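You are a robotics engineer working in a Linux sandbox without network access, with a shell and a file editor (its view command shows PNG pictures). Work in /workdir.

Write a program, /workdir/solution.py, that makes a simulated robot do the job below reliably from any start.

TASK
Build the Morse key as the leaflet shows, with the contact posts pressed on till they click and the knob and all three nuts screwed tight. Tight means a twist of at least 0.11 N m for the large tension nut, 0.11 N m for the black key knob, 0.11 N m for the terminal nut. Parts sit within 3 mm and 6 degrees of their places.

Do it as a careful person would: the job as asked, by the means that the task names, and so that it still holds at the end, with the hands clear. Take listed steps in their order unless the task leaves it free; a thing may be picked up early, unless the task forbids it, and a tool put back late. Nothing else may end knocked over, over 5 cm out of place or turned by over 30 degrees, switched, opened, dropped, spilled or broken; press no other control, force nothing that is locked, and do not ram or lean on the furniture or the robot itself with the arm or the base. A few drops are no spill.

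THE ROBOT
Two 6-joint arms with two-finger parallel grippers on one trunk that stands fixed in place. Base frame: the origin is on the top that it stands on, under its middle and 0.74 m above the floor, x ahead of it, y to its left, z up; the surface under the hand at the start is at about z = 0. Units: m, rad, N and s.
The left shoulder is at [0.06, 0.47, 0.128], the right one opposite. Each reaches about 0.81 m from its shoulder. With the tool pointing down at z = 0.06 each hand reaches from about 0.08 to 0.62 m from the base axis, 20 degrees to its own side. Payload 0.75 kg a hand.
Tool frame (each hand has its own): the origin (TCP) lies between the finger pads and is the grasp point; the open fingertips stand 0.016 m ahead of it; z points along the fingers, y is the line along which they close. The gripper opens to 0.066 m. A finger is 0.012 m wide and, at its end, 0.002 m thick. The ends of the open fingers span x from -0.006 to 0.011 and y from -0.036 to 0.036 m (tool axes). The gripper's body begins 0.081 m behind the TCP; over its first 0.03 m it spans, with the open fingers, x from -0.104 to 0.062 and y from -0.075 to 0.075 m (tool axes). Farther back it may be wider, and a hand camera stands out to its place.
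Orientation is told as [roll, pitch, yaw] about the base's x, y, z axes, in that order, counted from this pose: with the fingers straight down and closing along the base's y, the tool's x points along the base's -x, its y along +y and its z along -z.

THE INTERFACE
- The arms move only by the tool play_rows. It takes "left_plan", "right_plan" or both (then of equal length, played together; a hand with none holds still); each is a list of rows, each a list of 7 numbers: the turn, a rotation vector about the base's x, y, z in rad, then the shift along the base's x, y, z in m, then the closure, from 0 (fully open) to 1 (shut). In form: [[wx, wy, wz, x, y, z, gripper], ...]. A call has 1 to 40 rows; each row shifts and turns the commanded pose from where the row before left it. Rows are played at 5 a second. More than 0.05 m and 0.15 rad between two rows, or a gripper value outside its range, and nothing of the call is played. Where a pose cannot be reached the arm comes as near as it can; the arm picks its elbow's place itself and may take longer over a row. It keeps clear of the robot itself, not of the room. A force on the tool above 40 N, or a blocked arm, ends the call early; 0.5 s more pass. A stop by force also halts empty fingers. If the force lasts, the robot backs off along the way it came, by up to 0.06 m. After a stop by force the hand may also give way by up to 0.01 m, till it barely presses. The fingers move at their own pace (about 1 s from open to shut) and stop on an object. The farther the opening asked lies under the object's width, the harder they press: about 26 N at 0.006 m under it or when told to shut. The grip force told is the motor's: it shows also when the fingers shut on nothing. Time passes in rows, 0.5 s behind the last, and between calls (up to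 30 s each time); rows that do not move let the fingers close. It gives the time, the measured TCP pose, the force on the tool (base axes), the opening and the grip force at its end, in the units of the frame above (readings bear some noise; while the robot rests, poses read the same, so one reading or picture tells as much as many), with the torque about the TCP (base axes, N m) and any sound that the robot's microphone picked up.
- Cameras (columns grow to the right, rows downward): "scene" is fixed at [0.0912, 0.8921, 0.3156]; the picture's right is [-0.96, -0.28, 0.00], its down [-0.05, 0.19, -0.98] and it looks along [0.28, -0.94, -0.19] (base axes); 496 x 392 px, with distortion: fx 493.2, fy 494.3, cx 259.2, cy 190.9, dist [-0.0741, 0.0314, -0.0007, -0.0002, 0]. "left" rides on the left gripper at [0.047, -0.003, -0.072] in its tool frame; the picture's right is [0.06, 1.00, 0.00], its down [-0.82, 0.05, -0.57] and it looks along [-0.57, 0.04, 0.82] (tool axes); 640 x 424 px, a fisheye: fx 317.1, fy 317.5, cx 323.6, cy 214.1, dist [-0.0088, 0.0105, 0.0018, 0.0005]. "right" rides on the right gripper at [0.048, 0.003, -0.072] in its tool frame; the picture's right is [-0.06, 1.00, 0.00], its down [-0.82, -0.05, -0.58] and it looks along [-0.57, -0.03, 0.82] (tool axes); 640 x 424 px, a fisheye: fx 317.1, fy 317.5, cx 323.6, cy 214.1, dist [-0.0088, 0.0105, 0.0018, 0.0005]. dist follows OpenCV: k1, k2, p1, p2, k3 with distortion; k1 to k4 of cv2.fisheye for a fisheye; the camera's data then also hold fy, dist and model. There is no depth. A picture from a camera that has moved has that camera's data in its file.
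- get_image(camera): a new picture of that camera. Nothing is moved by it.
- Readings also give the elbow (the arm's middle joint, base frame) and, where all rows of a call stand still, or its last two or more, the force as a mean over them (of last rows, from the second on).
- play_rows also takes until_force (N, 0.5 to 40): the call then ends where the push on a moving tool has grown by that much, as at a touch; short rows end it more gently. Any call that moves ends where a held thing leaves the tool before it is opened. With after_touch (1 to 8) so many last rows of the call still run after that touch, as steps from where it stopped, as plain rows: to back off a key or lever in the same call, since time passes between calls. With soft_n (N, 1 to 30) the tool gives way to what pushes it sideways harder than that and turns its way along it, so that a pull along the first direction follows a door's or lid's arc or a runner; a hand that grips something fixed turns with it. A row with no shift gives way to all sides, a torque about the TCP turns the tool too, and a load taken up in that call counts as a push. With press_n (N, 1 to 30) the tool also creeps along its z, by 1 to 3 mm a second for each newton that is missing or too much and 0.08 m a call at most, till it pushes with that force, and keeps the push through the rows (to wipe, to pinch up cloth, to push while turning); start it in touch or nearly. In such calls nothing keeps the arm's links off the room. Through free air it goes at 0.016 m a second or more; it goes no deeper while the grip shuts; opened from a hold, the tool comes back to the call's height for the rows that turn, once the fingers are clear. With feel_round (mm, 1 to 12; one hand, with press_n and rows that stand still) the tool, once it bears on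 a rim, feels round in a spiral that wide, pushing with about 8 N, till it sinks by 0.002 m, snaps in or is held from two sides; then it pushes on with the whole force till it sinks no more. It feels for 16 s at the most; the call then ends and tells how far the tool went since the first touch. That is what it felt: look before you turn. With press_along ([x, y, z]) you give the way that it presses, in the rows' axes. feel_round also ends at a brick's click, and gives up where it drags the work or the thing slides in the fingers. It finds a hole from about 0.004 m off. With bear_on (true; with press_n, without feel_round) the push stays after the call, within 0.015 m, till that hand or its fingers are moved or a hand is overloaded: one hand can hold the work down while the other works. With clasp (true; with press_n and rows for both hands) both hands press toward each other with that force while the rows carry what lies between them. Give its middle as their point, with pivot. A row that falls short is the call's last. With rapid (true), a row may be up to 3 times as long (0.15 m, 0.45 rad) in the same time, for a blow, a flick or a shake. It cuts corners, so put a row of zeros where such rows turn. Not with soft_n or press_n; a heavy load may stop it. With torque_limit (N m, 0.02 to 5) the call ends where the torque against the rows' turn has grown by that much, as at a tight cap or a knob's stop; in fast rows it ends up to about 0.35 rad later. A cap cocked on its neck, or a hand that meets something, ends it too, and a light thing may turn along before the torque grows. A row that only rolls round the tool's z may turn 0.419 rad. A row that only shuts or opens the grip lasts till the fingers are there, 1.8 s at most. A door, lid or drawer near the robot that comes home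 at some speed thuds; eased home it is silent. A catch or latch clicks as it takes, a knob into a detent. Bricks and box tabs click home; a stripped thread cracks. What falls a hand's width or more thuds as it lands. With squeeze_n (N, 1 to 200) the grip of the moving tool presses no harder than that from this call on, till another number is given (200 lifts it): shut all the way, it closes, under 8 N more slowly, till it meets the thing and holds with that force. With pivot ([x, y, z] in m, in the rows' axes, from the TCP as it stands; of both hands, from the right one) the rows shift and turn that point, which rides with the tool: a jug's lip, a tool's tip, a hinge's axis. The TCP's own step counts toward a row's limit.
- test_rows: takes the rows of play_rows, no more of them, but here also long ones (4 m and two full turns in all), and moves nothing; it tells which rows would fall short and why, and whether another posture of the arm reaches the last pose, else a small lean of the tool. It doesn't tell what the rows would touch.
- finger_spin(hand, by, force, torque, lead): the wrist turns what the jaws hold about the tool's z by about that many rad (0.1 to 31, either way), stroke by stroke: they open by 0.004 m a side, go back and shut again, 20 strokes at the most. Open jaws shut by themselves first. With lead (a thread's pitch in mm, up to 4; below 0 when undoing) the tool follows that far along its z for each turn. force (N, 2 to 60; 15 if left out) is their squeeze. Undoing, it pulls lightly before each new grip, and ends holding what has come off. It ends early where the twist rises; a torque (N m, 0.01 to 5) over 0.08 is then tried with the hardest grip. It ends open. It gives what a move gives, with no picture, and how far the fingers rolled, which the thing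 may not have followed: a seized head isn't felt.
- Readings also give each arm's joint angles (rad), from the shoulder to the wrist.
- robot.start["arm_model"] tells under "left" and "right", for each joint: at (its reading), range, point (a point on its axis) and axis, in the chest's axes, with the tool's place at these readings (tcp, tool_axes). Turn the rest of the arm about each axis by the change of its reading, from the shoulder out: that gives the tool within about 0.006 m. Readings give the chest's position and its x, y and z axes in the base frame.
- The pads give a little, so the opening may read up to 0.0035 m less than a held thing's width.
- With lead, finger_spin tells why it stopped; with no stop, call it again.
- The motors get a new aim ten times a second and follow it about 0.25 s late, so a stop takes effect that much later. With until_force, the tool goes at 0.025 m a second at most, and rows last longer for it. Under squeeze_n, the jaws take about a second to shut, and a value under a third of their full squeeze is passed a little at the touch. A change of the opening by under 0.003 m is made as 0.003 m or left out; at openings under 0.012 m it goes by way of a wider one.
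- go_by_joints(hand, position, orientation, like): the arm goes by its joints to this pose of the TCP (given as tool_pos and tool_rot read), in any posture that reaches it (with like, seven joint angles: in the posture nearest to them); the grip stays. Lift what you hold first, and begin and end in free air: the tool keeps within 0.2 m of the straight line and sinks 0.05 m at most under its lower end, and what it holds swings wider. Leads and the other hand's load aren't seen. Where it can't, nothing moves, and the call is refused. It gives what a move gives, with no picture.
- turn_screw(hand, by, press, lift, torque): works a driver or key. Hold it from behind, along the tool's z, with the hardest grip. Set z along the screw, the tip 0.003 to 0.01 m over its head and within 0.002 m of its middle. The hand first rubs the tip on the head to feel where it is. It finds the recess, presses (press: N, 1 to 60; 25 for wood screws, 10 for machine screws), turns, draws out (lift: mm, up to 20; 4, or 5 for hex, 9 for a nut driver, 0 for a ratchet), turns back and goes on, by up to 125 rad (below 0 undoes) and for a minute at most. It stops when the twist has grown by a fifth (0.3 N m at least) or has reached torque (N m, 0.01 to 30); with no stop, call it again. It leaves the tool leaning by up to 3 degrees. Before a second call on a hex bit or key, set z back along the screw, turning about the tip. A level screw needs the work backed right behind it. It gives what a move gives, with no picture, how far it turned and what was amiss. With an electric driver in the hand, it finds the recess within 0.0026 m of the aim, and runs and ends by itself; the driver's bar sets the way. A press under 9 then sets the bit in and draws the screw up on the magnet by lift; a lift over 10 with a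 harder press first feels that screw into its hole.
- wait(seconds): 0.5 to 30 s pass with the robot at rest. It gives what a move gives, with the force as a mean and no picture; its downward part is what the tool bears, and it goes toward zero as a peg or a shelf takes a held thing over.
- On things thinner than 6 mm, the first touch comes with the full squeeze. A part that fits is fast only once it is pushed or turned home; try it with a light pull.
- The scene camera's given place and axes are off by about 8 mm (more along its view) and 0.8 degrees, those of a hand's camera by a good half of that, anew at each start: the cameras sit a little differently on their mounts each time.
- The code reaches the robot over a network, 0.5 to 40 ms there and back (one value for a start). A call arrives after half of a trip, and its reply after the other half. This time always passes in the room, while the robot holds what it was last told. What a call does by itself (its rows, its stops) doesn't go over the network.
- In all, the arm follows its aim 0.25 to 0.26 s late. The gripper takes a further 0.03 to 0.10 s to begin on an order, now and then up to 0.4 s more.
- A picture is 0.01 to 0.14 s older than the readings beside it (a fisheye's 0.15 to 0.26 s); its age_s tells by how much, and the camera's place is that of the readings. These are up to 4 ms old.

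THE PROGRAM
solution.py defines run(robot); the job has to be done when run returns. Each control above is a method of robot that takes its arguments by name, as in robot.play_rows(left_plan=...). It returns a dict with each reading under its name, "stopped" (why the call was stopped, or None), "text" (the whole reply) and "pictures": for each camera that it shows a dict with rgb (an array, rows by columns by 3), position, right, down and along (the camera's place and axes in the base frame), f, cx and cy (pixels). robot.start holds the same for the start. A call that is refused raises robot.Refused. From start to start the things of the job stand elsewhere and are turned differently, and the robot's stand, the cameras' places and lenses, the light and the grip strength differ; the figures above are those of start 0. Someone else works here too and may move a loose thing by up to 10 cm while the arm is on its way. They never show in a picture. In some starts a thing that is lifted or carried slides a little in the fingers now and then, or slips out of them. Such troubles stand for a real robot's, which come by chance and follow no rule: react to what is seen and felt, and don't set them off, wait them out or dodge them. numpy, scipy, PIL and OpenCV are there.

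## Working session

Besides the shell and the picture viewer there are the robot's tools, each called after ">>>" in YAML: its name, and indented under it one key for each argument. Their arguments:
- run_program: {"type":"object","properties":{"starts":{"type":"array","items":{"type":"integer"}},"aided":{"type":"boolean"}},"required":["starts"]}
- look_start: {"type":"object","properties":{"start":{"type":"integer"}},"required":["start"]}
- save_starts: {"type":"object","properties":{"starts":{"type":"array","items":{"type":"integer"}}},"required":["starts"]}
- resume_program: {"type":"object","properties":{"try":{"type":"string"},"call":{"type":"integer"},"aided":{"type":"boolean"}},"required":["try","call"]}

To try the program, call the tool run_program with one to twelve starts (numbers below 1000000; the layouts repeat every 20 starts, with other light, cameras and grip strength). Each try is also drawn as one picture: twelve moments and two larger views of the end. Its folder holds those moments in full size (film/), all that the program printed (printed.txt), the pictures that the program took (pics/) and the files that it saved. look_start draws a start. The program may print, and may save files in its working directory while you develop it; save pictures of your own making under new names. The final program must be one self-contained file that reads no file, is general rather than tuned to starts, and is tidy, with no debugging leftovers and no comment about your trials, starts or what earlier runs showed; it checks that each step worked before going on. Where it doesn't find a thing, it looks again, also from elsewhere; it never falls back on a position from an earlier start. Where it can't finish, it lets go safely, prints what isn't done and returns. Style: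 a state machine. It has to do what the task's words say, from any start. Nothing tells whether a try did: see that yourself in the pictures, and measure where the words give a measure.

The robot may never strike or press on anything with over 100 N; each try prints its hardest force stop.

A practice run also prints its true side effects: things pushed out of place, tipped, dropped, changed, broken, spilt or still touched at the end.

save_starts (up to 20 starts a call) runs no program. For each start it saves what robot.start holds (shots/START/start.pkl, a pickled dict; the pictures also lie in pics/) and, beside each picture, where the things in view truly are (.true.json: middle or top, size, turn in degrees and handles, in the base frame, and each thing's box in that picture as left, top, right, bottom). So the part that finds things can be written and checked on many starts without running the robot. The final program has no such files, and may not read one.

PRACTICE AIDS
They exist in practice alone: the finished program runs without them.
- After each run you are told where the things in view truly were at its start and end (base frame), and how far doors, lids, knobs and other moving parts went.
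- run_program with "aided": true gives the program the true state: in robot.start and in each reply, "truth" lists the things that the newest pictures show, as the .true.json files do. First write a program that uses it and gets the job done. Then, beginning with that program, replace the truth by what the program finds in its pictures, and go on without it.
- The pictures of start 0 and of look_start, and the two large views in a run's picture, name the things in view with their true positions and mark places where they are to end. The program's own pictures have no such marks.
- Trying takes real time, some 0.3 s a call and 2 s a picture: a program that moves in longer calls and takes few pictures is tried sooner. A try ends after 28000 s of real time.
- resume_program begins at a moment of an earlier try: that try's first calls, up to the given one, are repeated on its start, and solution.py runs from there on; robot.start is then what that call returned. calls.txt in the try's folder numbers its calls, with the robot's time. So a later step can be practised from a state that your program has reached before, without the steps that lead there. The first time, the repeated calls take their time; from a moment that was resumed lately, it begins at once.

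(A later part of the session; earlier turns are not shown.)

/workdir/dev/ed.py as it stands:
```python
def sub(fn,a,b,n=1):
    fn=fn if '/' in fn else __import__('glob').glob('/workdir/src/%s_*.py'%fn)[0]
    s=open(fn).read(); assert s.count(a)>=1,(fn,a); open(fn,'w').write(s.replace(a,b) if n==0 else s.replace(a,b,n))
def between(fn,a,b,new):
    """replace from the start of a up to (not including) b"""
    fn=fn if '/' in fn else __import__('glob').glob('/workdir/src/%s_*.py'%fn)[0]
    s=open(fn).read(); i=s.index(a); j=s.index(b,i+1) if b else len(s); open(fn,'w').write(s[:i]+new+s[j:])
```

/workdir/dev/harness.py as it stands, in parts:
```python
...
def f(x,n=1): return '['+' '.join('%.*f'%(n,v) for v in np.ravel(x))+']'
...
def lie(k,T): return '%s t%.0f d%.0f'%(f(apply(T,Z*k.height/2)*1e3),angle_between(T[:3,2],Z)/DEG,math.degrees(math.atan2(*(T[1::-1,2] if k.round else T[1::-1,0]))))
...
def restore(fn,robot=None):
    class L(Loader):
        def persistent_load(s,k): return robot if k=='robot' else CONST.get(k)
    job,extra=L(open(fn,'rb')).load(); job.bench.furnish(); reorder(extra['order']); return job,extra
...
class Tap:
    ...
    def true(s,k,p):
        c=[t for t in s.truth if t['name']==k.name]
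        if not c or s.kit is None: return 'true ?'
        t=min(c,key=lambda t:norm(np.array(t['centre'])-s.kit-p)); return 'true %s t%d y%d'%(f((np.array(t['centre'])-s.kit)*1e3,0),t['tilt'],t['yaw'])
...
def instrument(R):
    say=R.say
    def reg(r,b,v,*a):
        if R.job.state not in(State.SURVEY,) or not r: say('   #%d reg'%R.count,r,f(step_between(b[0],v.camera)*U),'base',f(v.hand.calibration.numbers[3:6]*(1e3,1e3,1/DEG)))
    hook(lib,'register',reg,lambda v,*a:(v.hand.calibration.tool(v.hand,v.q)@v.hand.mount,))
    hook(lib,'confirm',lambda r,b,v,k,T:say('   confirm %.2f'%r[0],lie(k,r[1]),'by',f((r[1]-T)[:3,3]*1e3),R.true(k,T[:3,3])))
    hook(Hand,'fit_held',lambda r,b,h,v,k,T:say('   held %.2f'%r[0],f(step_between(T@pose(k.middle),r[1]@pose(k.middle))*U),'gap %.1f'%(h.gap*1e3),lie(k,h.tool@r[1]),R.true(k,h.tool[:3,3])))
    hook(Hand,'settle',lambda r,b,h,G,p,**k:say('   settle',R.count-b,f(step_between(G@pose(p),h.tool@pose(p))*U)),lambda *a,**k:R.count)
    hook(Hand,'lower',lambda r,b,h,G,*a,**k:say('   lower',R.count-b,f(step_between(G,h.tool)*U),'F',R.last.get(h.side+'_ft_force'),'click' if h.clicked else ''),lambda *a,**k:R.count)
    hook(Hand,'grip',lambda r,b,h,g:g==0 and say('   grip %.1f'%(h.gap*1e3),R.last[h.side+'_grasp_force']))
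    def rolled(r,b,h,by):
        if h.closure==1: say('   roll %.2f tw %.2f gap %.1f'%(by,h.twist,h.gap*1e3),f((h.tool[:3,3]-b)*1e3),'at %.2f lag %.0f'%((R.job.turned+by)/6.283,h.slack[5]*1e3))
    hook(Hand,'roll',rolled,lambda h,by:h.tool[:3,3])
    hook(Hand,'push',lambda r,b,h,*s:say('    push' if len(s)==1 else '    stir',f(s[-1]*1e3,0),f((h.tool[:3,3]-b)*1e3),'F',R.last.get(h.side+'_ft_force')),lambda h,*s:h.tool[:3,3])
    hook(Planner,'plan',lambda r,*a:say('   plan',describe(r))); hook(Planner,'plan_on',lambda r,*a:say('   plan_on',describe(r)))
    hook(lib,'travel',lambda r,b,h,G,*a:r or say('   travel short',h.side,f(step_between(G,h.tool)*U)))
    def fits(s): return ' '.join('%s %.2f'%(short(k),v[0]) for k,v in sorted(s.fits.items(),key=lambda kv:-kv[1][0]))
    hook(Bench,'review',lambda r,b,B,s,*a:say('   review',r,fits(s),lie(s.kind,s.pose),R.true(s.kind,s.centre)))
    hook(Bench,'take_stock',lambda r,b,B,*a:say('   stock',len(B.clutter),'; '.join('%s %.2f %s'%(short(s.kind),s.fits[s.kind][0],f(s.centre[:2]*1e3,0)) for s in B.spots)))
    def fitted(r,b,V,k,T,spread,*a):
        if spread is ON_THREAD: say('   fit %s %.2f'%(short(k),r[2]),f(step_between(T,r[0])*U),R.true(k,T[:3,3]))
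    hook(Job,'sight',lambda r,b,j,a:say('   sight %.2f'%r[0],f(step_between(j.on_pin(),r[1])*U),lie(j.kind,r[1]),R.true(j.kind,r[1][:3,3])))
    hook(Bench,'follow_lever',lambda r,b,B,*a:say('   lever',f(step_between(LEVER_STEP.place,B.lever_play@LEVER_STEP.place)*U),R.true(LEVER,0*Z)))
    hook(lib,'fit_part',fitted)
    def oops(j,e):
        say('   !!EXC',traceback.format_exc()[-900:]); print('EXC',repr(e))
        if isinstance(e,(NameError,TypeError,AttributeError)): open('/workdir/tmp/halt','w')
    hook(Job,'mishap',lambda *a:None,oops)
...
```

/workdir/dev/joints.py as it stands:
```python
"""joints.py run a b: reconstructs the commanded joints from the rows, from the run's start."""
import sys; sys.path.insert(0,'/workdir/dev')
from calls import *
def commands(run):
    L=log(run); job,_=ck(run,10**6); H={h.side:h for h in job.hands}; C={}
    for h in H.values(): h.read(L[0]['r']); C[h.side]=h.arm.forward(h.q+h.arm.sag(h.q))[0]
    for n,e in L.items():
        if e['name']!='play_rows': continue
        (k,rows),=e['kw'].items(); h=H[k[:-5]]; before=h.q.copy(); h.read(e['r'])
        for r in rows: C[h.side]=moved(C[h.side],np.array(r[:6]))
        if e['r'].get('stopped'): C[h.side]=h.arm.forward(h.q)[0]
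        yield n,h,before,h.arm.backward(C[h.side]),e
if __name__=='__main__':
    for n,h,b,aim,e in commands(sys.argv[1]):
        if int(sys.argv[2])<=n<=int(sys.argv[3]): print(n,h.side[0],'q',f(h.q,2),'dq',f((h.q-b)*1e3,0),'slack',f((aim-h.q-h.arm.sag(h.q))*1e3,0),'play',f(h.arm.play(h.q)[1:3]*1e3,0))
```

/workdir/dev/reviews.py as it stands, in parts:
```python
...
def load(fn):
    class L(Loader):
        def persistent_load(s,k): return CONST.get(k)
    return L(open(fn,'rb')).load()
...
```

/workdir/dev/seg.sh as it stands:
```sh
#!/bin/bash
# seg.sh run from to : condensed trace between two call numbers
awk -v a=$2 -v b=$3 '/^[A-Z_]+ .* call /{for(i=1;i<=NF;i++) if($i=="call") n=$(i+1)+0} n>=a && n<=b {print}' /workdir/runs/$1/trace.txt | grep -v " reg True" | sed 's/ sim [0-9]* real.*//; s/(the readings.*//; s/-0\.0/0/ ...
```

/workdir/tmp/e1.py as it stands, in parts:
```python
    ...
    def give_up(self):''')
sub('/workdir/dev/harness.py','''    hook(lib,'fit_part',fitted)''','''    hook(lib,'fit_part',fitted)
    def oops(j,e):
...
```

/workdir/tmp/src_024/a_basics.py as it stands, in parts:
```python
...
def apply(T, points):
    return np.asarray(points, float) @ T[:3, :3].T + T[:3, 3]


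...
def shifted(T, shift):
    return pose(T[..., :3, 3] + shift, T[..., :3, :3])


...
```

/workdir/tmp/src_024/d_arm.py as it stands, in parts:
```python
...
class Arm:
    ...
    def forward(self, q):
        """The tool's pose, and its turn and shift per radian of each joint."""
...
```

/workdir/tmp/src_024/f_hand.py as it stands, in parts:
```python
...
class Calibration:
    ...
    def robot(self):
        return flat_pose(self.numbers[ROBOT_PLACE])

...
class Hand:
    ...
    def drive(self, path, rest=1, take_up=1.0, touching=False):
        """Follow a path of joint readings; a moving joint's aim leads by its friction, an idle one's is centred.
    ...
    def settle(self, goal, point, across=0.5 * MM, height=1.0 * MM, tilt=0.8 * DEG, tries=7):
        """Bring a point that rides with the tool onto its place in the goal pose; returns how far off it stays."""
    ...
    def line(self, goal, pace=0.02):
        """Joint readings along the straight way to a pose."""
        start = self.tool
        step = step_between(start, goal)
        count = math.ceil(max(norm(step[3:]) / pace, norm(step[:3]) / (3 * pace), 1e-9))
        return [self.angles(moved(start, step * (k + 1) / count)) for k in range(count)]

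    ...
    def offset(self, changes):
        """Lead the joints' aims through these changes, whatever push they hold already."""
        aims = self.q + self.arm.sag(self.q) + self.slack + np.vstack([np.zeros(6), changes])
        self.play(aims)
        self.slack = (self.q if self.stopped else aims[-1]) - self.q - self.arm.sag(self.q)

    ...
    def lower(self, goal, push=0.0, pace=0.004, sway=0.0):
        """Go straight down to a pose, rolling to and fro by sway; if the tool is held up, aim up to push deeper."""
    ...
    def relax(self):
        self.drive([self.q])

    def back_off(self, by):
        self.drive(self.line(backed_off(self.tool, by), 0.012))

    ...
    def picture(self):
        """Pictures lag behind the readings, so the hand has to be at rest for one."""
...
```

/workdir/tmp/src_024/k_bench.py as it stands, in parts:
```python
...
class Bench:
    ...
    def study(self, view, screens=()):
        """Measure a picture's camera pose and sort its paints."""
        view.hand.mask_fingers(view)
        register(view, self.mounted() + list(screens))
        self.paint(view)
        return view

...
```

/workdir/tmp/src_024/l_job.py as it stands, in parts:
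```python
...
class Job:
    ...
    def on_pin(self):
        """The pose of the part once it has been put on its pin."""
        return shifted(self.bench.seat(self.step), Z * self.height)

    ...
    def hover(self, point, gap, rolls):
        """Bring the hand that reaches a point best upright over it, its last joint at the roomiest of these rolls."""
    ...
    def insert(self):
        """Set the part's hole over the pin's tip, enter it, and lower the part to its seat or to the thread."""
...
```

```bash
cd /workdir; python dev/joints.py 024_start50 266 327 | sed -n '1,12p;30,60p'; cat dev/calls.py | head -40
```

```text
266 l q [-0.91 0.85 0.76 0.02 1.50 1.99] dq [-1 -0 1 -4 2 -0] slack [2 5 -3 -7 10 4] play [22 8]
267 l q [-0.90 0.85 0.76 0.02 1.51 1.99] dq [0 0 4 2 0 0] slack [1 5 -6 -3 12 3] play [22 8]
268 l q [-0.90 0.85 0.76 0.02 1.50 1.99] dq [0 0 -6 2 -6 -1] slack [1 5 -6 -7 11 4] play [22 8]
269 l q [-0.90 0.85 0.77 0.02 1.50 1.99] dq [0 0 14 -6 5 1] slack [1 5 -5 -6 8 3] play [22 8]
270 l q [-0.90 0.85 0.75 0.02 1.51 1.99] dq [-0 -1 -19 4 3 0] slack [2 7 -10 -3 9 3] play [22 8]
271 l q [-0.90 0.85 0.79 0.02 1.48 1.99] dq [1 -2 34 -6 -31 2] slack [5 35 -11 -7 19 5] play [22 8]
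272 l q [-0.90 0.84 0.79 0.02 1.47 1.99] dq [0 -3 5 -1 -6 0] slack [5 39 -9 -6 16 5] play [22 8]
273 l q [-0.90 0.84 0.79 0.02 1.47 1.99] dq [1 0 -1 1 2 1] slack [5 40 -1 -6 5 4] play [22 8]
274 l q [-0.90 0.84 0.79 0.01 1.47 1.99] dq [0 -0 0 -1 -4 0] slack [5 42 6 -5 1 4] play [22 8]
275 l q [-0.90 0.84 0.79 0.01 1.46 1.99] dq [0 -0 2 -0 -5 0] slack [4 44 11 -5 -3 4] play [22 8]
276 l q [-0.90 0.84 0.80 0.01 1.46 1.99] dq [0 -1 2 -0 -2 0] slack [4 46 16 -5 -9 4] play [22 8]
277 l q [-0.90 0.84 0.80 0.01 1.46 1.99] dq [-0 -3 6 1 -6 0] slack [5 51 17 -5 -12 3] play [22 8]
297 l q [-0.90 0.85 0.78 0.01 1.48 1.99] dq [-0 -1 6 -1 -10 -0] slack [5 29 -11 -6 16 9] play [22 8]
298 l q [-0.90 0.85 0.79 0.01 1.47 1.99] dq [0 -4 7 -1 -8 0] slack [5 33 -10 -4 15 9] play [22 8]
299 l q [-0.90 0.85 0.79 0.01 1.46 1.99] dq [0 -1 3 -1 -5 0] slack [5 36 -5 -4 11 9] play [22 8]
300 l q [-0.90 0.84 0.79 0.01 1.46 1.99] dq [-0 -3 6 0 -6 -0] slack [5 40 -3 -4 8 10] play [22 8]
301 l q [-0.90 0.84 0.80 0.01 1.45 1.99] dq [0 -2 5 -1 -5 0] slack [5 43 1 -4 4 10] play [22 8]
302 l q [-0.90 0.84 0.81 0.01 1.44 1.99] dq [0 -5 9 -0 -9 0] slack [5 49 -1 -4 4 10] play [22 8]
303 l q [-0.90 0.83 0.82 0.01 1.44 1.99] dq [-0 -4 7 0 -5 2] slack [9 63 -28 -4 19 12] play [22 8]
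304 l q [-0.90 0.83 0.82 0.01 1.44 1.99] dq [0 -1 2 -1 -3 1] slack [10 48 0 -3 8 12] play [22 8]
305 l q [-0.90 0.82 0.83 0.01 1.42 1.99] dq [-0 -8 15 -1 -13 -1] slack [5 45 5 -3 12 9] play [22 8]
306 l q [-0.90 0.82 0.83 0.01 1.42 1.99] dq [-2 -0 -0 4 1 1] slack [2 52 -7 -7 16 2] play [22 8]
307 l q [-0.90 0.84 0.81 0.01 1.45 1.99] dq [-0 14 -27 1 23 -3] slack [2 54 -11 -7 7 4] play [22 8]
308 l q [-0.90 0.84 0.79 0.01 1.46 1.99] dq [0 6 -12 -0 10 0] slack [6 59 -19 -7 6 8] play [22 8]
309 l q [-0.90 0.84 0.79 0.01 1.46 2.00] dq [0 1 -1 -0 1 4] slack [10 52 -6 -7 0 10] play [22 8]
310 l q [-0.90 0.84 0.80 0.01 1.45 1.99] dq [-0 -2 4 1 -4 -0] slack [7 43 10 -8 -4 6] play [22 8]
311 l q [-0.90 0.84 0.76 0.02 1.48 1.99] dq [0 -2 -40 3 31 -1] slack [1 2 15 -6 -7 5] play [22 8]
312 l q [-0.90 0.84 0.70 0.01 1.55 2.00] dq [2 -1 -58 -2 68 4] slack [2 21 -6 -4 7 3] play [22 8]
313 l q [-0.25 -0.47 2.12 0.02 1.46 -0.26] dq [653 -1312 1427 6 -91 -2256] slack [3 -18 3 -1 0 -0] play [12 8]
314 r q [0.84 0.63 1.12 0.31 1.04 -0.58] dq [629 1113 -1001 240 -451 -853] slack [-2 14 -6 17 4 -11] play [21 8]
316 r q [0.19 -0.48 2.12 0.07 1.50 0.26] dq [-644 -1117 1004 -232 456 843] slack [-10 -15 -2 3 14 0] play [12 8]
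317 l q [-0.91 0.85 0.72 0.02 1.54 1.99] dq [-656 1325 -1407 -0 79 2252] slack [-1 24 -16 -4 12 6] play [22 8]
319 l q [-0.91 0.85 0.76 0.02 1.49 2.00] dq [-0 -5 46 5 -47 2] slack [5 -20 -7 -7 14 4] play [22 8]
320 l q [-0.91 0.84 0.77 0.02 1.49 2.00] dq [0 -3 8 -1 2 1] slack [1 -16 -10 -8 16 2] play [22 8]
321 l q [-0.91 0.84 0.77 0.02 1.50 2.00] dq [-0 -1 -5 -2 5 -0] slack [2 3 -11 -8 12 3] play [22 8]
322 l q [-0.90 0.84 0.77 0.02 1.49 2.00] dq [1 0 6 -1 -8 -0] slack [1 2 -5 -5 10 -2] play [22 8]
323 l q [-0.91 0.84 0.79 0.02 1.48 1.99] dq [-0 0 17 -5 -16 -5] slack [3 30 -14 -5 16 1] play [22 8]
324 l q [-0.91 0.84 0.79 0.02 1.47 1.99] dq [0 -0 1 -1 -3 0] slack [3 31 -7 -4 11 1] play [22 8]
325 l q [-0.91 0.84 0.80 0.02 1.46 1.99] dq [-0 -3 9 1 -8 -2] slack [3 35 -8 -4 10 3] play [22 8]
326 l q [-0.91 0.84 0.80 0.02 1.47 1.99] dq [-1 -2 1 3 2 -0] slack [3 4 -11 -8 12 2] play [22 8]
327 l q [-0.91 0.83 0.74 0.02 1.54 1.98] dq [0 -10 -58 -1 71 -6] slack [2 -1 -35 -6 28 7] play [22 8]
"""calls.py run a b side: per-call true tool pose (by the nearest checkpoint's calibration)."""
import sys; sys.path.insert(0,'/workdir/dev')
from harness import *
def log(run):
    L=[]; fl=open('/workdir/runs/%s/log.pkl'%run,'rb')
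    while True:
        try: L.append(pickle.load(fl))
        except Exception: return {e['n']:e for e in L}
def ck(run,n):
    fs=sorted(glob.glob('/workdir/runs/%s/ck/*.pkl'%run),key=os.path.getmtime); return restore([x for x in fs if int(os.path.basename(x)[:4])<=n][-1])
def picture(run,L,n):
    (side,p),=L[n]['r']['pictures'].items(); k=sum(1 for m in L if 0<m<n and L[m]['name']=='get_image')
    fs=sorted((x for x in glob.glob('/workdir/runs/%s/pics/*.png'%run) if not os.path.basename(x).startswith('000_')),key=lambda x:int(os.path.basename(x).split('_')[0]))
    assert side in fs[k]; return side,dict(p,rgb=cv2.imread(fs[k])[...,::-1].copy())
def view_at(run,L,n,job=None,study=True):
    """the picture of call n as the program would have it"""
    job=job or ck(run,n-1)[0]; side,p=picture(run,L,n); h=[h for h in job.hands if h.side==side][0]
    h.read([L[m]['r'] for m in range(n,-1,-1) if L[m]['name']!='get_image'][0]); v=View(p); v.camera=h.tool@h.mount; v.hand,v.q,v.gap=h,h.q,h.gap
    return (job.bench.study(v) if study else v),job
def states(run): return [(m[1],m[2],int(m[3])) for l in open('/workdir/runs/%s/trace.txt'%run) for m in [re.match(r'([A-Z_]+) (\w*) call (\d+)',l)] if m]
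def pics(L,a,b): return [n for n in range(a+1,b+1) if n in L and L[n]['name']=='get_image']
def grid_save(ims,cols,fn):
    ims=ims+[0*ims[0]]*(-len(ims)%cols); cv2.imwrite(fn,np.vstack([np.hstack(ims[i:i+cols]) for i in range(0,len(ims),cols)])[...,::-1])
def overlay(v,items,c,half,n=330,gain=True):
    im,proj=look_at(v,c,half,n); im=bright(im) if gain else im
    for sh,T in items:
        P=apply(T,sh.edges[sh.seen_from(apply(inverse(T),v.camera[:3,3])),0])
        for u in proj(P): cv2.circle(im,tuple(int(x) for x in np.round(u*8)),7,(255,0,255),-1,cv2.LINE_AA,3)
    return im
if __name__=='__main__':
    run,a,b=sys.argv[1],int(sys.argv[2]),int(sys.argv[3]); L=log(run); job,ex=ck(run,a)
    for n in range(a,b+1):
        e=L[n]; r=e['r']
        if e['name']=='get_image':
            print(n,'pic',' '.join('%s t%d y%d z%s'%(f((np.array(t['centre'])-ex['kit'])*1e3,0),t['tilt'],t['yaw'],t['foot_top_z']) for t in r.get('truth',[]) if t['name']==job.kind.name)); continue
        (k,rows),=e['kw'].items(); h=[h for h in job.hands if k.startswith(h.side)][0]; h.read(r); S=np.sum(rows,0)
        print(n,h.side[0],len(rows),'cmd',f(S[3:6]*1e3),'tip',f(apply(h.tool,(.0032,0,.016))*1e3),'F',r[h.side+'_ft_force'],'tw %.2f gap %.1f q5 %.2f'%(h.twist,h.gap*1e3,h.q[5]),' '.join(l for l in r['text'].split('\n') if l.startswith(('heard','stopped'))))
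```

```bash
cd /workdir; cat dev/stiff.py | head -30; cat dev/exp.py | head -30; ls runs/024_start50 | head; head -5 runs/024_start50/calls.txt; ls runs/024_start50/ck | sed -n 1,60p | tr '\n' ' '
```

```text
import sys; sys.path.insert(0,'/workdir/dev')
from joints import *
from plot import *
S=[]
for run in sys.argv[1:]:
    D=[]
    for n,h,b,aim,e in commands(run):
        r=e['r']; T,J=h.arm.forward(h.q); F=np.array(r[h.side+'_ft_force']); M=np.array(r[h.side+'_torque'])
        Jw=J[3:]-skew(-T[:3,2]*h.arm.hand)@J[:3]
        D.append(np.r_[-Jw.T@F,aim-h.q-h.arm.sag(h.q),-J[3:].T@F,-J[:3].T@M,h.q])
    S.append(np.array(D))
P=lambda a,b,t:panel([(d[:,a]*1e3,d[:,b]) for d in S],t,(-60,60) if a in(7,8) else (-25,25))
save([P(6+j,j,'wrist-centre tau%d'%j) for j in range(3)]+[P(6+j,12+j,'tcp tau%d'%j) for j in range(3)]+[P(9+j,21+j,'M tau%d'%(j+3)) for j in range(3)],3)
"""Shared scaffolding for skill experiments (aided)."""
from lib import *
from devlib import Logged
import pickle,time
U=np.r_[[1/DEG]*3,[1000]*3]
def brief(r):
    keep=[l for l in r['text'].split('\n') if not any(k in l.split(':')[0] for k in('clock','left_','right_','chest','joints allow'))]
    return ' | '.join(keep)
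class Rig:
    def __init__(s,robot,state=None):
        s.robot=robot; s.cal=Calibration(); s.H={h:Hand(robot,h,s.cal) for h in('left','right')}; s.truth={}; s.n=0
        s.note(robot.start)
        s.kit=np.array([*s.find('morse key base',False)['centre'][:2],0]); s.cal.numbers[:2]=-s.kit[:2]
    def note(s,r):
        names={t['name'] for t in r.get('truth',[])}
        for n in names: s.truth[n]=[t for t in r['truth'] if t['name']==n]
    def find(s,name,rel=True,k=0):
        t=dict(s.truth[name][k])
        if rel: t['centre']=np.array(t['centre'])-s.kit
        return t
    def tell(s,name):
        s.note(s.robot.log[-1]['r']); return ' '.join('%s z%s yaw%d tilt%d'%((np.array(t['centre'])-s.kit)*1e3,t['foot_top_z'],t['yaw'],t['tilt']) for t in s.truth[name])
    def travel(s,h,T,z=.13):
        if h.tool[2,3]<z-.01: h.drive(h.line(shifted(h.tool,Z*(z-h.tool[2,3])),.03),rest=0)
        G=shifted(T,Z*max(0,z-T[2,3])); q=h.angles(G); n=int(np.abs(q-h.q).sum()/.2)+1
        path=[h.q+(q-h.q)*(k+1)/n for k in range(n)]
        if T[2,3]<z: path+=[h.angles(shifted(T,(G[:3,3]-T[:3,3])*a)) for a in(.66,.33,.1,0)]
        h.drive(path,rest=2)
    def look(s,h,screens=(),save=None,items=()):
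        v=h.picture(); s.note(s.robot.log[-1]['r']); h.mask_fingers(v); ok=register(h,v,screens)
calls.txt
ck
film
film.png
log.pkl
pics
printed.txt
solution.py
src
trace.txt
1 2.4 s play_rows
2 4.7 s play_rows
3 4.7 s get_image
4 4.8 s get_image
5 7.5 s play_rows
0000_LOCATE.pkl 0030_CHOOSE.pkl 0030_INSPECT.pkl 0035_CHOOSE.pkl 0035_PICK.pkl 0035_PLAN.pkl 0045_CARRY.pkl 0047_SET_DOWN.pkl 0052_CHOOSE.pkl 0052_INSPECT.pkl 0056_CHOOSE.pkl 0056_PICK.pkl 0056_PLAN.pkl 0062_CARRY.pkl 0064_SET_DOWN.pkl 0069_CHOOSE.pkl 0069_PICK.pkl 0069_PLAN.pkl 0077_CARRY.pkl 0079_INSERT.pkl 0094_CHECK.pkl 0096_PRESS.pkl 0106_CHECK.pkl 0108_CHOOSE.pkl 0108_INSPECT.pkl 0112_CHOOSE.pkl 0112_SURVEY.pkl 0137_CHOOSE.pkl 0137_INSPECT.pkl 0141_CHOOSE.pkl 0141_PICK.pkl 0141_PLAN.pkl 0154_CARRY.pkl 0156_SET_DOWN.pkl 0161_CHOOSE.pkl 0161_INSPECT.pkl 0165_CHOOSE.pkl 0165_PICK.pkl 0165_PLAN.pkl 0173_CARRY.pkl 0175_INSERT.pkl 0211_CHECK.pkl 0213_PRESS.pkl 0234_CHECK.pkl 0236_PRESS.pkl 0258_CHECK.pkl 0260_PRESS.pkl 0288_CHECK.pkl 0290_PRESS.pkl 0312_CHECK.pkl 0315_PRESS.pkl 0327_CHECK.pkl 0329_CHOOSE.pkl 0329_INSPECT.pkl 0333_CHOOSE.pkl 0333_PICK.pkl 0333_PLAN.pkl 0340_CARRY.pkl 0342_INSERT.pkl 0350_CHECK.pkl 
```

```bash
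cd /workdir; python dev/stiff.py 024_start50 024_start36 && echo ok
```

```text
ok
```

View /workdir/tmp/p.png

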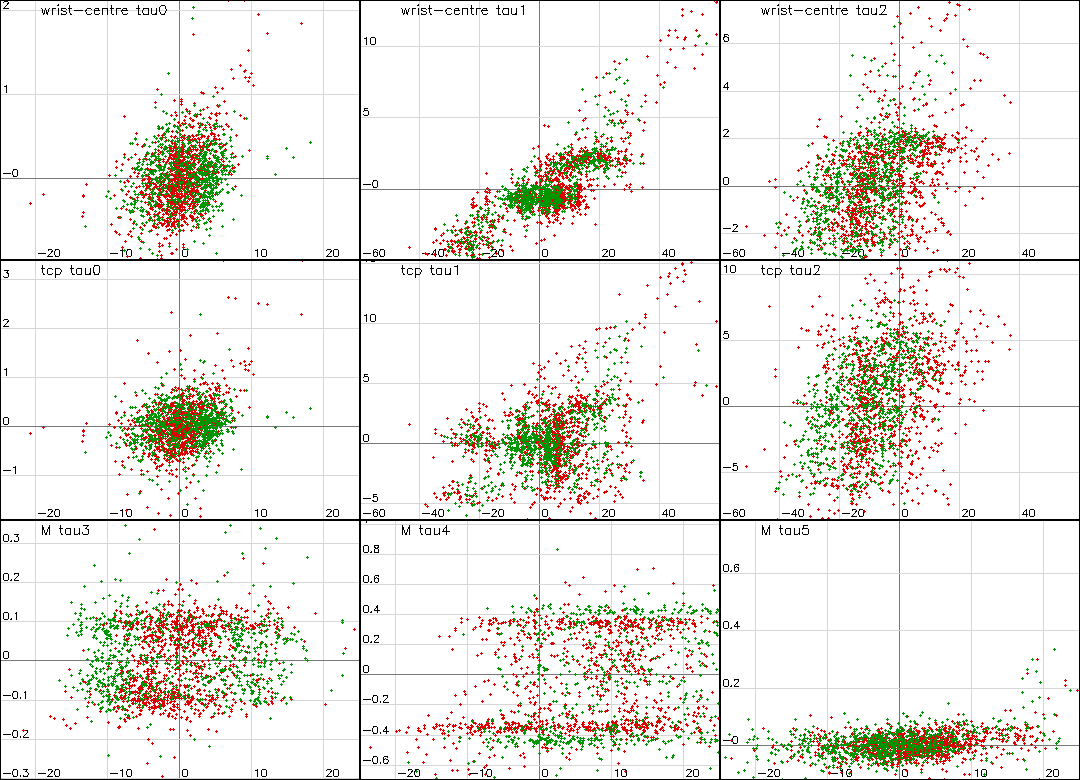

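```bash
cd /workdir; cat > /tmp/e.py <<'E'
import sys; sys.path.insert(0,'/workdir/dev')
from ed import *
sub('/workdir/dev/harness.py',"lie(s.kind,s.pose),R.true(s.kind,s.centre)))","*([lie(s.kind,s.pose),R.true(s.kind,s.centre)] if r else [])))")
sub('/workdir/dev/harness.py',"(NameError,TypeError,AttributeError)","(NameError,)",0)
E
python /tmp/e.py
cat > solution.py <<'E'
import sys; sys.path.insert(0,'/workdir/dev')
from harness import *
K=np.array([300,300,300,60,80,40.])
def run(robot):
    R=Tap(robot); job,ex=restore('/workdir/runs/024_start50/ck/0213_PRESS.pkl',R); R.kit,R.count=ex['kit'],ex['count']; R.job=job
    self=job
    for attempt in range(3):
        hand = self.hover(apply(self.on_pin(), Z * (POST.height + 0.003)), 0, (-2, -1, 0, 1, 2))
        self.bench.study(hand.picture())
        print([ (t['centre'],t['foot_top_z'],t['tilt']) for t in R.truth if 'post' in t['name'] or 'base' in t['name']])
        top = shifted(hand.tool, apply(self.on_pin(), Z * POST.height) - apply(hand.tool, FINGERTIPS))
        hand.drive(hand.line(shifted(top, Z * 0.007), 0.006))
        hand.settle(shifted(top, Z * 0.005), FINGERTIPS, height=1.5 * MM)
        hand.lower(top, pace=0.002)
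        show=lambda s:print(s,f((hand.tool-top)[:3,3]*1e3),'F',R.last[hand.side+'_ft_force'],R.last[hand.side+'_torque'],'slack',f(hand.slack*1e3,0),hand.clicked,hand.stopped)
        show('low')
        for k in range(12):
            J=hand.arm.forward(hand.q)[1][3:]
            hand.offset([J.T@(-Z*3)/K]); show(k)
            if hand.clicked or hand.stopped or hand.lift>34: break
        hand.relax(); hand.back_off(0.025)
        if hand.clicked: break
    self.bench.study(hand.picture())
    print([ (t['centre'],t['foot_top_z'],t['tilt']) for t in R.truth if 'post' in t['name'] or 'base' in t['name']])
E
```

```text
(no output)
```

>>> resume_program:
  try: "024_start50"
  call: 213
  aided: true

```text
start 50: the program ran to its end; ended at 355 s after 12 calls; force stops 0; side effects: none; picture: runs/025_start50/film.png
truly, at the start (base frame, m): brass bearing cradle middle [0.396, 0.216, 0.027], turned -90.0 degrees; coil spring middle [0.252, 0.148, 0.02], turned -53.0 degrees; brass key lever middle [0.469, -0.28, 0.02], turned 55.0 degrees; white bush middle [0.257, 0.084, 0.014], turned -96.0 degrees; brown finger plate middle [0.43, -0.21, 0.02], turned -90.0 degrees; green collar middle [0.356, 0.112, 0.015], turned -123.0 degrees; red collar middle [0.218, -0.039, 0.007], turned 90.0 degrees; contact post middle [0.473, -0.089, 0.017], turned 134.0 degrees; contact post middle [0.474, 0.041, 0.017], turned 58.0 degrees; large tension nut middle [0.35, -0.086, 0.017], turned -117.0 degrees; black key knob middle [0.359, -0.212, 0.024], turned 120.0 degrees; terminal nut middle [0.345, 0.186, 0.017], turned 108.0 degrees; terminal nut middle [0.305, 0.309, 0.017], turned 71.0 degrees; morse key base middle [0.37, 0.03, 0.043],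 turned -90.0 degrees; beige job board middle [0.37, 0.03, 0.012], turned -90.0 degrees; duster middle [0.352, 0.501, 0.018], its own corners [[0.282, 0.476, 0.001], [0.23, 0.528, 0.007], [0.5, 0.506, 0.001], [0.378, 0.386, 0.001]], 28% lying open
truly, at the end (base frame, m): brass bearing cradle middle [0.396, 0.216, 0.027], turned -90.0 degrees; coil spring middle [0.252, 0.148, 0.02], turned -53.0 degrees; brass key lever middle [0.468, -0.282, 0.02], turned 57.0 degrees; white bush middle [0.257, 0.084, 0.014], turned -96.0 degrees; brown finger plate middle [0.43, -0.21, 0.02], turned -90.0 degrees; green collar middle [0.356, 0.112, 0.015], turned -123.0 degrees; red collar middle [0.218, -0.039, 0.007], turned 90.0 degrees; contact post middle [0.42, 0.03, 0.038], turned -49.0 degrees; contact post middle [0.328, 0.03, 0.038], turned 91.0 degrees; large tension nut middle [0.35, -0.086, 0.017], turned -117.0 degrees; black key knob middle [0.359, -0.212, 0.024], turned 120.0 degrees; terminal nut middle [0.345, 0.186, 0.017], turned 108.0 degrees; terminal nut middle [0.305, 0.309, 0.017], turned 71.0 degrees; morse key base middle [0.37, 0.03, 0.043], turned -90.0 degrees; beige job board middle [0.37, 0.03, 0.012], turned -90.0 degrees; morse key leaflet middle [0.634, 0.088, 0.133], turned -93.0 degrees
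[([0.421, 0.03, 0.039], [0.029, 0.049], 0), ([0.328, 0.03, 0.038], [0.028, 0.048], 0), ([0.37, 0.03, 0.043], [0.01, 0.075], 0)]
low [0.2 -0.7 0.1] F [11.6, -15.3, 12.3] [0.25, 0.26, -0.01] slack [-3 22 7 2 -2 -3] False None
0 [0.2 -0.8 0.1] F [-4.0, 6.0, 7.3] [-0.13, -0.03, 0.02] slack [-3 28 10 2 -1 -2] False None
1 [0.2 -0.8 -0.1] F [12.9, -16.1, 16.2] [0.31, 0.2, 0.01] slack [-3 34 13 2 -1 -2] False None
2 [0.1 -0.7 -0.3] F [9.5, -12.0, 16.1] [0.19, 0.05, 0.03] slack [-3 40 14 2 0 -2] False None
3 [-0.0 -0.6 -0.8] F [12.6, -16.8, 20.6] [0.34, 0.1, 0.03] slack [-3 45 17 3 1 -3] True None
[([0.42, 0.03, 0.038], [0.028, 0.048], 0), ([0.328, 0.03, 0.038], [0.028, 0.048], 0), ([0.37, 0.03, 0.043], [0.01, 0.075], 0)]
```

```bash
cd /workdir; cat >> dev/harness.py <<'E'
def checkpoint(robot,run):
    """the checkpoint of this run at the moment that is resumed"""
    rows=[l.split() for l in open('/workdir/runs/%s/calls.txt'%run)]; ns=[int(r[0]) for r in rows if abs(float(r[1])-robot.start['clock'])<0.06]
    fs=[x for x in sorted(glob.glob('/workdir/runs/%s/ck/*.pkl'%run),key=os.path.getmtime) if int(os.path.basename(x)[:4]) in ns]
    return fs[-1]
E
sed -i "s#restore('/workdir/runs/024_start50/ck/0213_PRESS.pkl',R)#restore(checkpoint(robot,'024_start%d'%number()),R)#" solution.py; grep -h "^PRESS" runs/024_start48/trace.txt runs/024_start38/trace.txt runs/024_start39/trace.txt
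```

```text
PRESS post call 146 sim 231 real 580 cpu 31
PRESS post call 175 sim 258 real 635 cpu 31
PRESS post call 200 sim 282 real 684 cpu 31
PRESS post call 229 sim 311 real 742 cpu 32
PRESS post call 91 sim 163 real 433 cpu 36
PRESS post call 203 sim 324 real 750 cpu 61
PRESS post call 229 sim 348 real 826 cpu 61
PRESS post call 102 sim 172 real 415 cpu 32
PRESS post call 126 sim 197 real 472 cpu 32
```

>>> resume_program:
  try: "024_start50"
  call: 260
  aided: true

```text
start 50: the program ran to its end; ended at 407 s after 13 calls; force stops 0; side effects: none; picture: runs/026_start50/film.png
truly, at the start (base frame, m): brass bearing cradle middle [0.396, 0.216, 0.027], turned -90.0 degrees; coil spring middle [0.252, 0.148, 0.02], turned -53.0 degrees; brass key lever middle [0.469, -0.28, 0.02], turned 55.0 degrees; white bush middle [0.257, 0.084, 0.014], turned -96.0 degrees; brown finger plate middle [0.43, -0.21, 0.02], turned -90.0 degrees; green collar middle [0.356, 0.112, 0.015], turned -123.0 degrees; red collar middle [0.218, -0.039, 0.007], turned 90.0 degrees; contact post middle [0.473, -0.089, 0.017], turned 134.0 degrees; contact post middle [0.474, 0.041, 0.017], turned 58.0 degrees; large tension nut middle [0.35, -0.086, 0.017], turned -117.0 degrees; black key knob middle [0.359, -0.212, 0.024], turned 120.0 degrees; terminal nut middle [0.345, 0.186, 0.017], turned 108.0 degrees; terminal nut middle [0.305, 0.309, 0.017], turned 71.0 degrees; morse key base middle [0.37, 0.03, 0.043], turned -90.0 degrees; beige job board middle [0.37, 0.03, 0.012], turned -90.0 degrees; duster middle [0.352, 0.501, 0.018], its own corners [[0.282, 0.476, 0.001], [0.23, 0.528, 0.007], [0.5, 0.506, 0.001], [0.378, 0.386, 0.001]],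 28% lying open
truly, at the end (base frame, m): brass bearing cradle middle [0.396, 0.216, 0.027], turned -90.0 degrees; coil spring middle [0.252, 0.148, 0.02], turned -53.0 degrees; brass key lever middle [0.468, -0.283, 0.02], turned 57.0 degrees; white bush middle [0.257, 0.084, 0.014], turned -96.0 degrees; brown finger plate middle [0.43, -0.21, 0.02], turned -90.0 degrees; green collar middle [0.356, 0.112, 0.015], turned -123.0 degrees; red collar middle [0.218, -0.039, 0.007], turned 90.0 degrees; contact post middle [0.42, 0.03, 0.038], turned -42.0 degrees; contact post middle [0.328, 0.03, 0.038], turned 91.0 degrees; large tension nut middle [0.35, -0.086, 0.017], turned -117.0 degrees; black key knob middle [0.359, -0.212, 0.024], turned 120.0 degrees; terminal nut middle [0.345, 0.186, 0.017], turned 108.0 degrees; terminal nut middle [0.305, 0.309, 0.017], turned 71.0 degrees; morse key base middle [0.37, 0.03, 0.043], turned -90.0 degrees; beige job board middle [0.37, 0.03, 0.012], turned -90.0 degrees; morse key leaflet middle [0.634, 0.088, 0.133], turned -93.0 degrees
[([0.421, 0.03, 0.039], [0.029, 0.049], 0), ([0.329, 0.03, 0.038], [0.028, 0.048], 0), ([0.371, 0.03, 0.043], [0.01, 0.075], 0)]
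low [0.3 0.2 0.9] F [4.8, -7.8, 6.3] [0.3, 0.13, 0.05] slack [3 24 6 -3 -5 2] False None
0 [0.3 0.0 -0.1] F [-4.3, 4.6, 7.4] [-0.29, -0.14, 0.02] slack [3 31 5 -2 1 2] False None
1 [0.2 0.1 -0.1] F [-4.3, 2.9, 8.8] [-0.24, -0.25, 0.02] slack [3 36 8 -3 -0 1] False None
2 [0.3 0.1 -0.3] F [8.8, -13.7, 16.3] [-0.03, -0.04, -0.03] slack [3 41 12 -3 0 2] False None
3 [0.2 0.3 -0.4] F [7.3, -11.2, 16.7] [0.05, -0.13, 0.04] slack [2 47 14 -1 0 1] False None
4 [0.2 0.1 -0.6] F [2.3, -4.1, 17.3] [-0.06, -0.18, 0.04] slack [2 54 15 -2 3 0] True None
[([0.42, 0.03, 0.038], [0.028, 0.048], 0), ([0.328, 0.03, 0.038], [0.028, 0.048], 0), ([0.37, 0.03, 0.043], [0.01, 0.075], 0)]
```

```bash
cd /workdir; dev/seg.sh 024_start33 455 480 | cut -c1-1200; dev/seg.sh 024_start40 735 756 | cut -c1-1200; dev/seg.sh 024_start33 785 812 | cut -c1-1200;  python dev/joints.py 024_start33 468 478; python dev/joints.py 024_start40 745 754
```

```text
CARRY nut call 457: held 0.68 [0.3 2.5 -0.1 0.1 -0.1 -0.2] gap 15.4 [58.1 31.6 70.2] t2 d-49 true [58 32 71] t1 y-158;
INSERT nut call 459: settle 3 [-0.8 -0.3 0.1 1.7 -0.4 0.8]; held 0.65 [0 -0.1 -0.1 0.1 0 -0.1] gap 15.4 [62.1 31.7 61.2] t1 d110 true [61 32 61] t3 y-158; settle 3 [-0.8 -0.1 0 0 -0.3 0.4]; push [-0 -0 -2] [0.2 -0.2 -0.2] F [-6.0, 8.7, 6.6]; lower 2 [-0.6 -0.5 -0.1 0.7 -2.1 3.7] F [-6.0, 8.7, 6.6] ; stir [-0 -0 -2] [2.1 -3.0 -0.4] F [9.7, -11.9, 13.6]; stir [-0 -0 -2] [0.2 -1.9 -4.2] F [10.3, -15.3, 11.4]; push [-0 -0 -2] [0.1 0.3 0.2] F [15.1, -21.7, -0.4]; push [-0 -0 -2] [0.2 0.3 0.3] F [15.5, -19.3, 0.9]; push [-0 -0 -2] [-0.1 0.3 -0.7] F [15.5, -19.3, 1.3]; lower 4 [-1.0 -1.0 0 2.0 -3.0 3.1] F [15.5, -19.3, 1.3] ;
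CHECK nut call 479: sight 0.39 [-0.3 -0.8 0 -0.8 -1.6 -4.4] [58.4 32.9 46.9] t1 d157 true [67 26 36] t90 y-141; sight 0.35 [0.6 -0.4 0 0 -0.6 -7.3] [58.4 34.4 44.0] t1 d-123 true [67 26 36] t90 y-141; SETBACK the terminal nut was not seen on its pin;

INSERT tnut call 736: settle 1 [0.1 -0.2 -0.4 -0.2 -0.5 1.4]; held 0.64 [-0.1 -0.5 0 0 0 -0.1] gap 20.2 [-16.1 -4.2 86.3] t1 d146 true [-15 -4 85] t1 y-99; settle 4 [-0.3 -0.6 -0.1 0.2 0.2 -0.2]; push [-0 -0 -2] [0.2 -0.3 0] F [-3.9, 6.2, 7.3]; lower 2 [-0.9 -0.6 -0.1 1.5 -2.3 4.7] F [-3.9, 6.2, 7.3] ; stir [-0 -0 -2] [2.2 -2.7 -1.1] F [10.5, -18.0, 14.9]; stir [-0 -0 -2] [-0.3 -2.1 -4.5] F [13.8, -23.5, 13.2]; push [-0 -0 -2] [-0.5 0 0.2] F [17.1, -27.1, -0.4]; push [-0 -0 -2] [-0.4 0.1 -0.1] F [18.8, -31.1, 3.5]; push [-0 -0 -2] [-0.3 0.1 -0.1] F [19.6, -32.0, 2.5]; lower 4 [-1.2 -0.8 -0.5 -1.5 -5.9 2.2] F [19.6, -32.0, 2.5] ;
CHECK tnut call 755: sight 0.22 [-0.7 -0.8 -0.1 0.2 -0.2 -0.1] [-15.1 -3.1 77.2] t1 d136 true [-12 -38 35] t180 y161; sight 0.28 [-0.5 -0.2 -0.1 0.4 -0.4 -0.2] [-14.8 -3.3 77.1] t1 d109 true [-12 -38 35] t180 y161; SETBACK the large tension nut was not seen on its pin;

PLAN tnut call 788: plan Rfit 0.2(0,2>3);
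PICK tnut call 788: confirm 1.18 [-36.2 -259.3 16.6] t0 d-147 by [0.5 0.8 0] true [-37 -260 17] t0 y85; settle 5 [-0.2 0.6 0.1 -0.6 0.2 -0.6]; grip 20.0 32.6;
CARRY tnut call 798: held 0.68 [0.2 0 0.1 0 -0.1 -0.2] gap 20.0 [-17.4 -0.2 92.6] t0 d20 true [-18 0 93] t0 y105;
INSERT tnut call 800: settle 1 [-0.2 0.5 0 -0.9 -0.1 1.0]; held 0.69 [0.3 0 0.1 0 0 -0.1] gap 20.0 [-16.9 -0.1 85.8] t0 d49 true [-17 0 86] t1 y105; settle 6 [-0.2 0.1 -0.1 -0.2 0 0.2]; push [-0 -0 -2] [-0.3 0 -0.4] F [12.5, 24.2, 5.4]; lower 2 [0.2 -0.4 0 0.9 0.5 3.0] F [12.5, 24.2, 5.4] ; stir [-0 -0 -2] [-0.8 -1.2 0.2] F [2.9, 5.5, -0.9]; stir [-0 -0 -2] [0.5 1.1 8.2] F [-2.1, -5.4, -0.5]; held 0.69 [-0.1 0 0.1 -0.1 0 0] gap 20.0 [-16.3 -0.4 88.4] t0 d7 true [-17 -1 88] t1 y105; SETBACK the large tension nut did not go onto its pin;
468 l q [-0.92 0.59 1.22 0.02 1.27 -0.02] dq [-1 -0 1 1 -9 2] slack [4 -3 -5 -4 -2 13] play [21 8]
469 l q [-0.92 0.60 1.22 0.03 1.27 -0.03] dq [-4 8 -4 7 -7 -4] slack [1 24 -11 0 7 6] play [21 8]
470 l q [-0.92 0.60 1.21 0.03 1.27 -0.03] dq [-0 1 -1 1 -1 -1] slack [2 25 -7 -1 2 6] play [21 8]
471 l q [-0.92 0.60 1.20 0.03 1.26 -0.03] dq [-1 7 -11 2 -5 -2] slack [2 19 7 -3 3 9] play [21 8]
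472 l q [-0.92 0.62 1.19 0.03 1.26 -0.03] dq [-1 13 -8 -3 -0 4] slack [3 8 18 0 -1 4] play [21 8]
473 l q [-0.92 0.60 1.22 0.03 1.25 -0.03] dq [1 -16 22 1 -10 -2] slack [9 -20 6 -3 23 6] play [21 8]
474 l q [-0.92 0.60 1.22 0.03 1.25 -0.03] dq [0 -1 2 1 -1 -1] slack [9 -17 8 -4 18 8] play [21 8]
475 l q [-0.92 0.60 1.22 0.03 1.25 -0.03] dq [1 -1 1 0 -0 0] slack [8 -14 11 -4 13 7] play [21 8]
476 l q [-0.92 0.60 1.22 0.03 1.25 -0.03] dq [-0 -1 4 1 -4 -0] slack [8 -11 11 -4 11 7] play [21 8]
477 l q [-0.92 0.60 1.22 0.03 1.25 -0.03] dq [0 -0 0 0 -2 -0] slack [3 -3 -5 -3 3 9] play [21 8]
478 l q [-0.92 0.60 1.22 0.03 1.25 -0.03] dq [0 -0 -1 0 0 0] slack [3 -3 -4 -3 3 9] play [21 8]
745 l q [-0.99 0.68 0.98 -0.00 1.46 0.08] dq [2 7 -7 -5 -7 4] slack [8 30 -10 -9 -1 3] play [21 8]
746 l q [-0.99 0.68 0.98 -0.00 1.46 0.07] dq [0 -0 0 -0 -2 -1] slack [8 31 -5 -9 -5 5] play [21 8]
747 l q [-0.99 0.69 0.97 -0.01 1.45 0.08] dq [2 5 -6 -2 -12 3] slack [6 26 4 -6 2 1] play [21 8]
748 l q [-0.99 0.70 0.97 -0.01 1.44 0.07] dq [-0 11 -5 -6 -4 -3] slack [6 16 13 0 2 5] play [21 8]
749 l q [-1.00 0.69 0.97 -0.00 1.45 0.07] dq [-8 -9 9 9 5 -2] slack [8 -19 9 -3 19 -0] play [21 8]
750 l q [-1.00 0.69 0.98 -0.00 1.45 0.07] dq [-1 -1 0 0 1 1] slack [9 -18 14 -3 12 -1] play [21 8]
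751 l q [-1.00 0.69 0.98 -0.00 1.45 0.07] dq [-0 -3 5 -1 -4 -0] slack [9 -14 13 -2 10 -1] play [21 8]
752 l q [-1.00 0.69 0.99 -0.00 1.44 0.07] dq [-0 -3 5 -0 -4 -0] slack [9 -11 13 -2 8 -1] play [21 8]
753 l q [-1.00 0.68 0.99 -0.00 1.44 0.07] dq [-1 -1 1 -0 -1 -1] slack [5 3 -8 -6 0 3] play [21 8]
754 l q [-1.00 0.68 0.99 -0.01 1.44 0.07] dq [0 -0 0 -1 0 0] slack [4 3 -8 -4 0 3] play [21 8]
```

```bash
cd /workdir; python dev/inserts.py 024 all > tmp/ins.txt; wc -l tmp/ins.txt; python - <<'E'
import pickle,numpy as np
C=pickle.load(open('/workdir/tmp/inserts.pkl','rb'))
for lo,hi in ((0.4,0.8),(0.8,1.0),(1.0,1.3),(1.3,3)):
    c=[x for x in C if lo<x['elbow']<=hi]
    d=np.array([x['lower'] for x in c]); s=np.array([x['settle'] for x in c])
    ent=d[:,2]<2
    print(lo,hi,len(c),'entered at once',ent.sum(),'settle rms',np.sqrt((s**2).mean(0)).round(2),'lateral after (entered)',np.hypot(*d[ent,:2].T).mean().round(2),'(blocked)',np.hypot(*d[~ent,:2].T).round(1), d[~ent,2])
E
```

```text
159 tmp/ins.txt
0.4 0.8 1 entered at once 1 settle rms [0.4 0.4 0.4] lateral after (entered) 0.81 (blocked) [] []
0.8 1.0 67 entered at once 48 settle rms [0.43 0.45 0.85] lateral after (entered) 0.6 (blocked) [1.  1.  0.7 1.5 0.4 2.7 1.8 2.5 1.3 1.5 2.7 0.9 0.2 0.4 0.5 1.5 4.  2.5
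 0.8] [3.  3.  2.8 2.  3.  3.7 4.  2.9 3.1 3.7 4.7 2.1 2.6 2.7 2.3 2.  4.5 2.5
 2.5]
1.0 1.3 50 entered at once 43 settle rms [0.33 0.3  0.8 ] lateral after (entered) 0.59 (blocked) [2.2 1.  1.7 1.5 2.1 2.6 1.9] [3.7 2.  5.  2.9 3.2 2.9 2.5]
1.3 3 41 entered at once 37 settle rms [0.38 0.29 0.77] lateral after (entered) 0.58 (blocked) [0.8 0.7 1.3 1. ] [2.  2.6 2.6 2.2]
```

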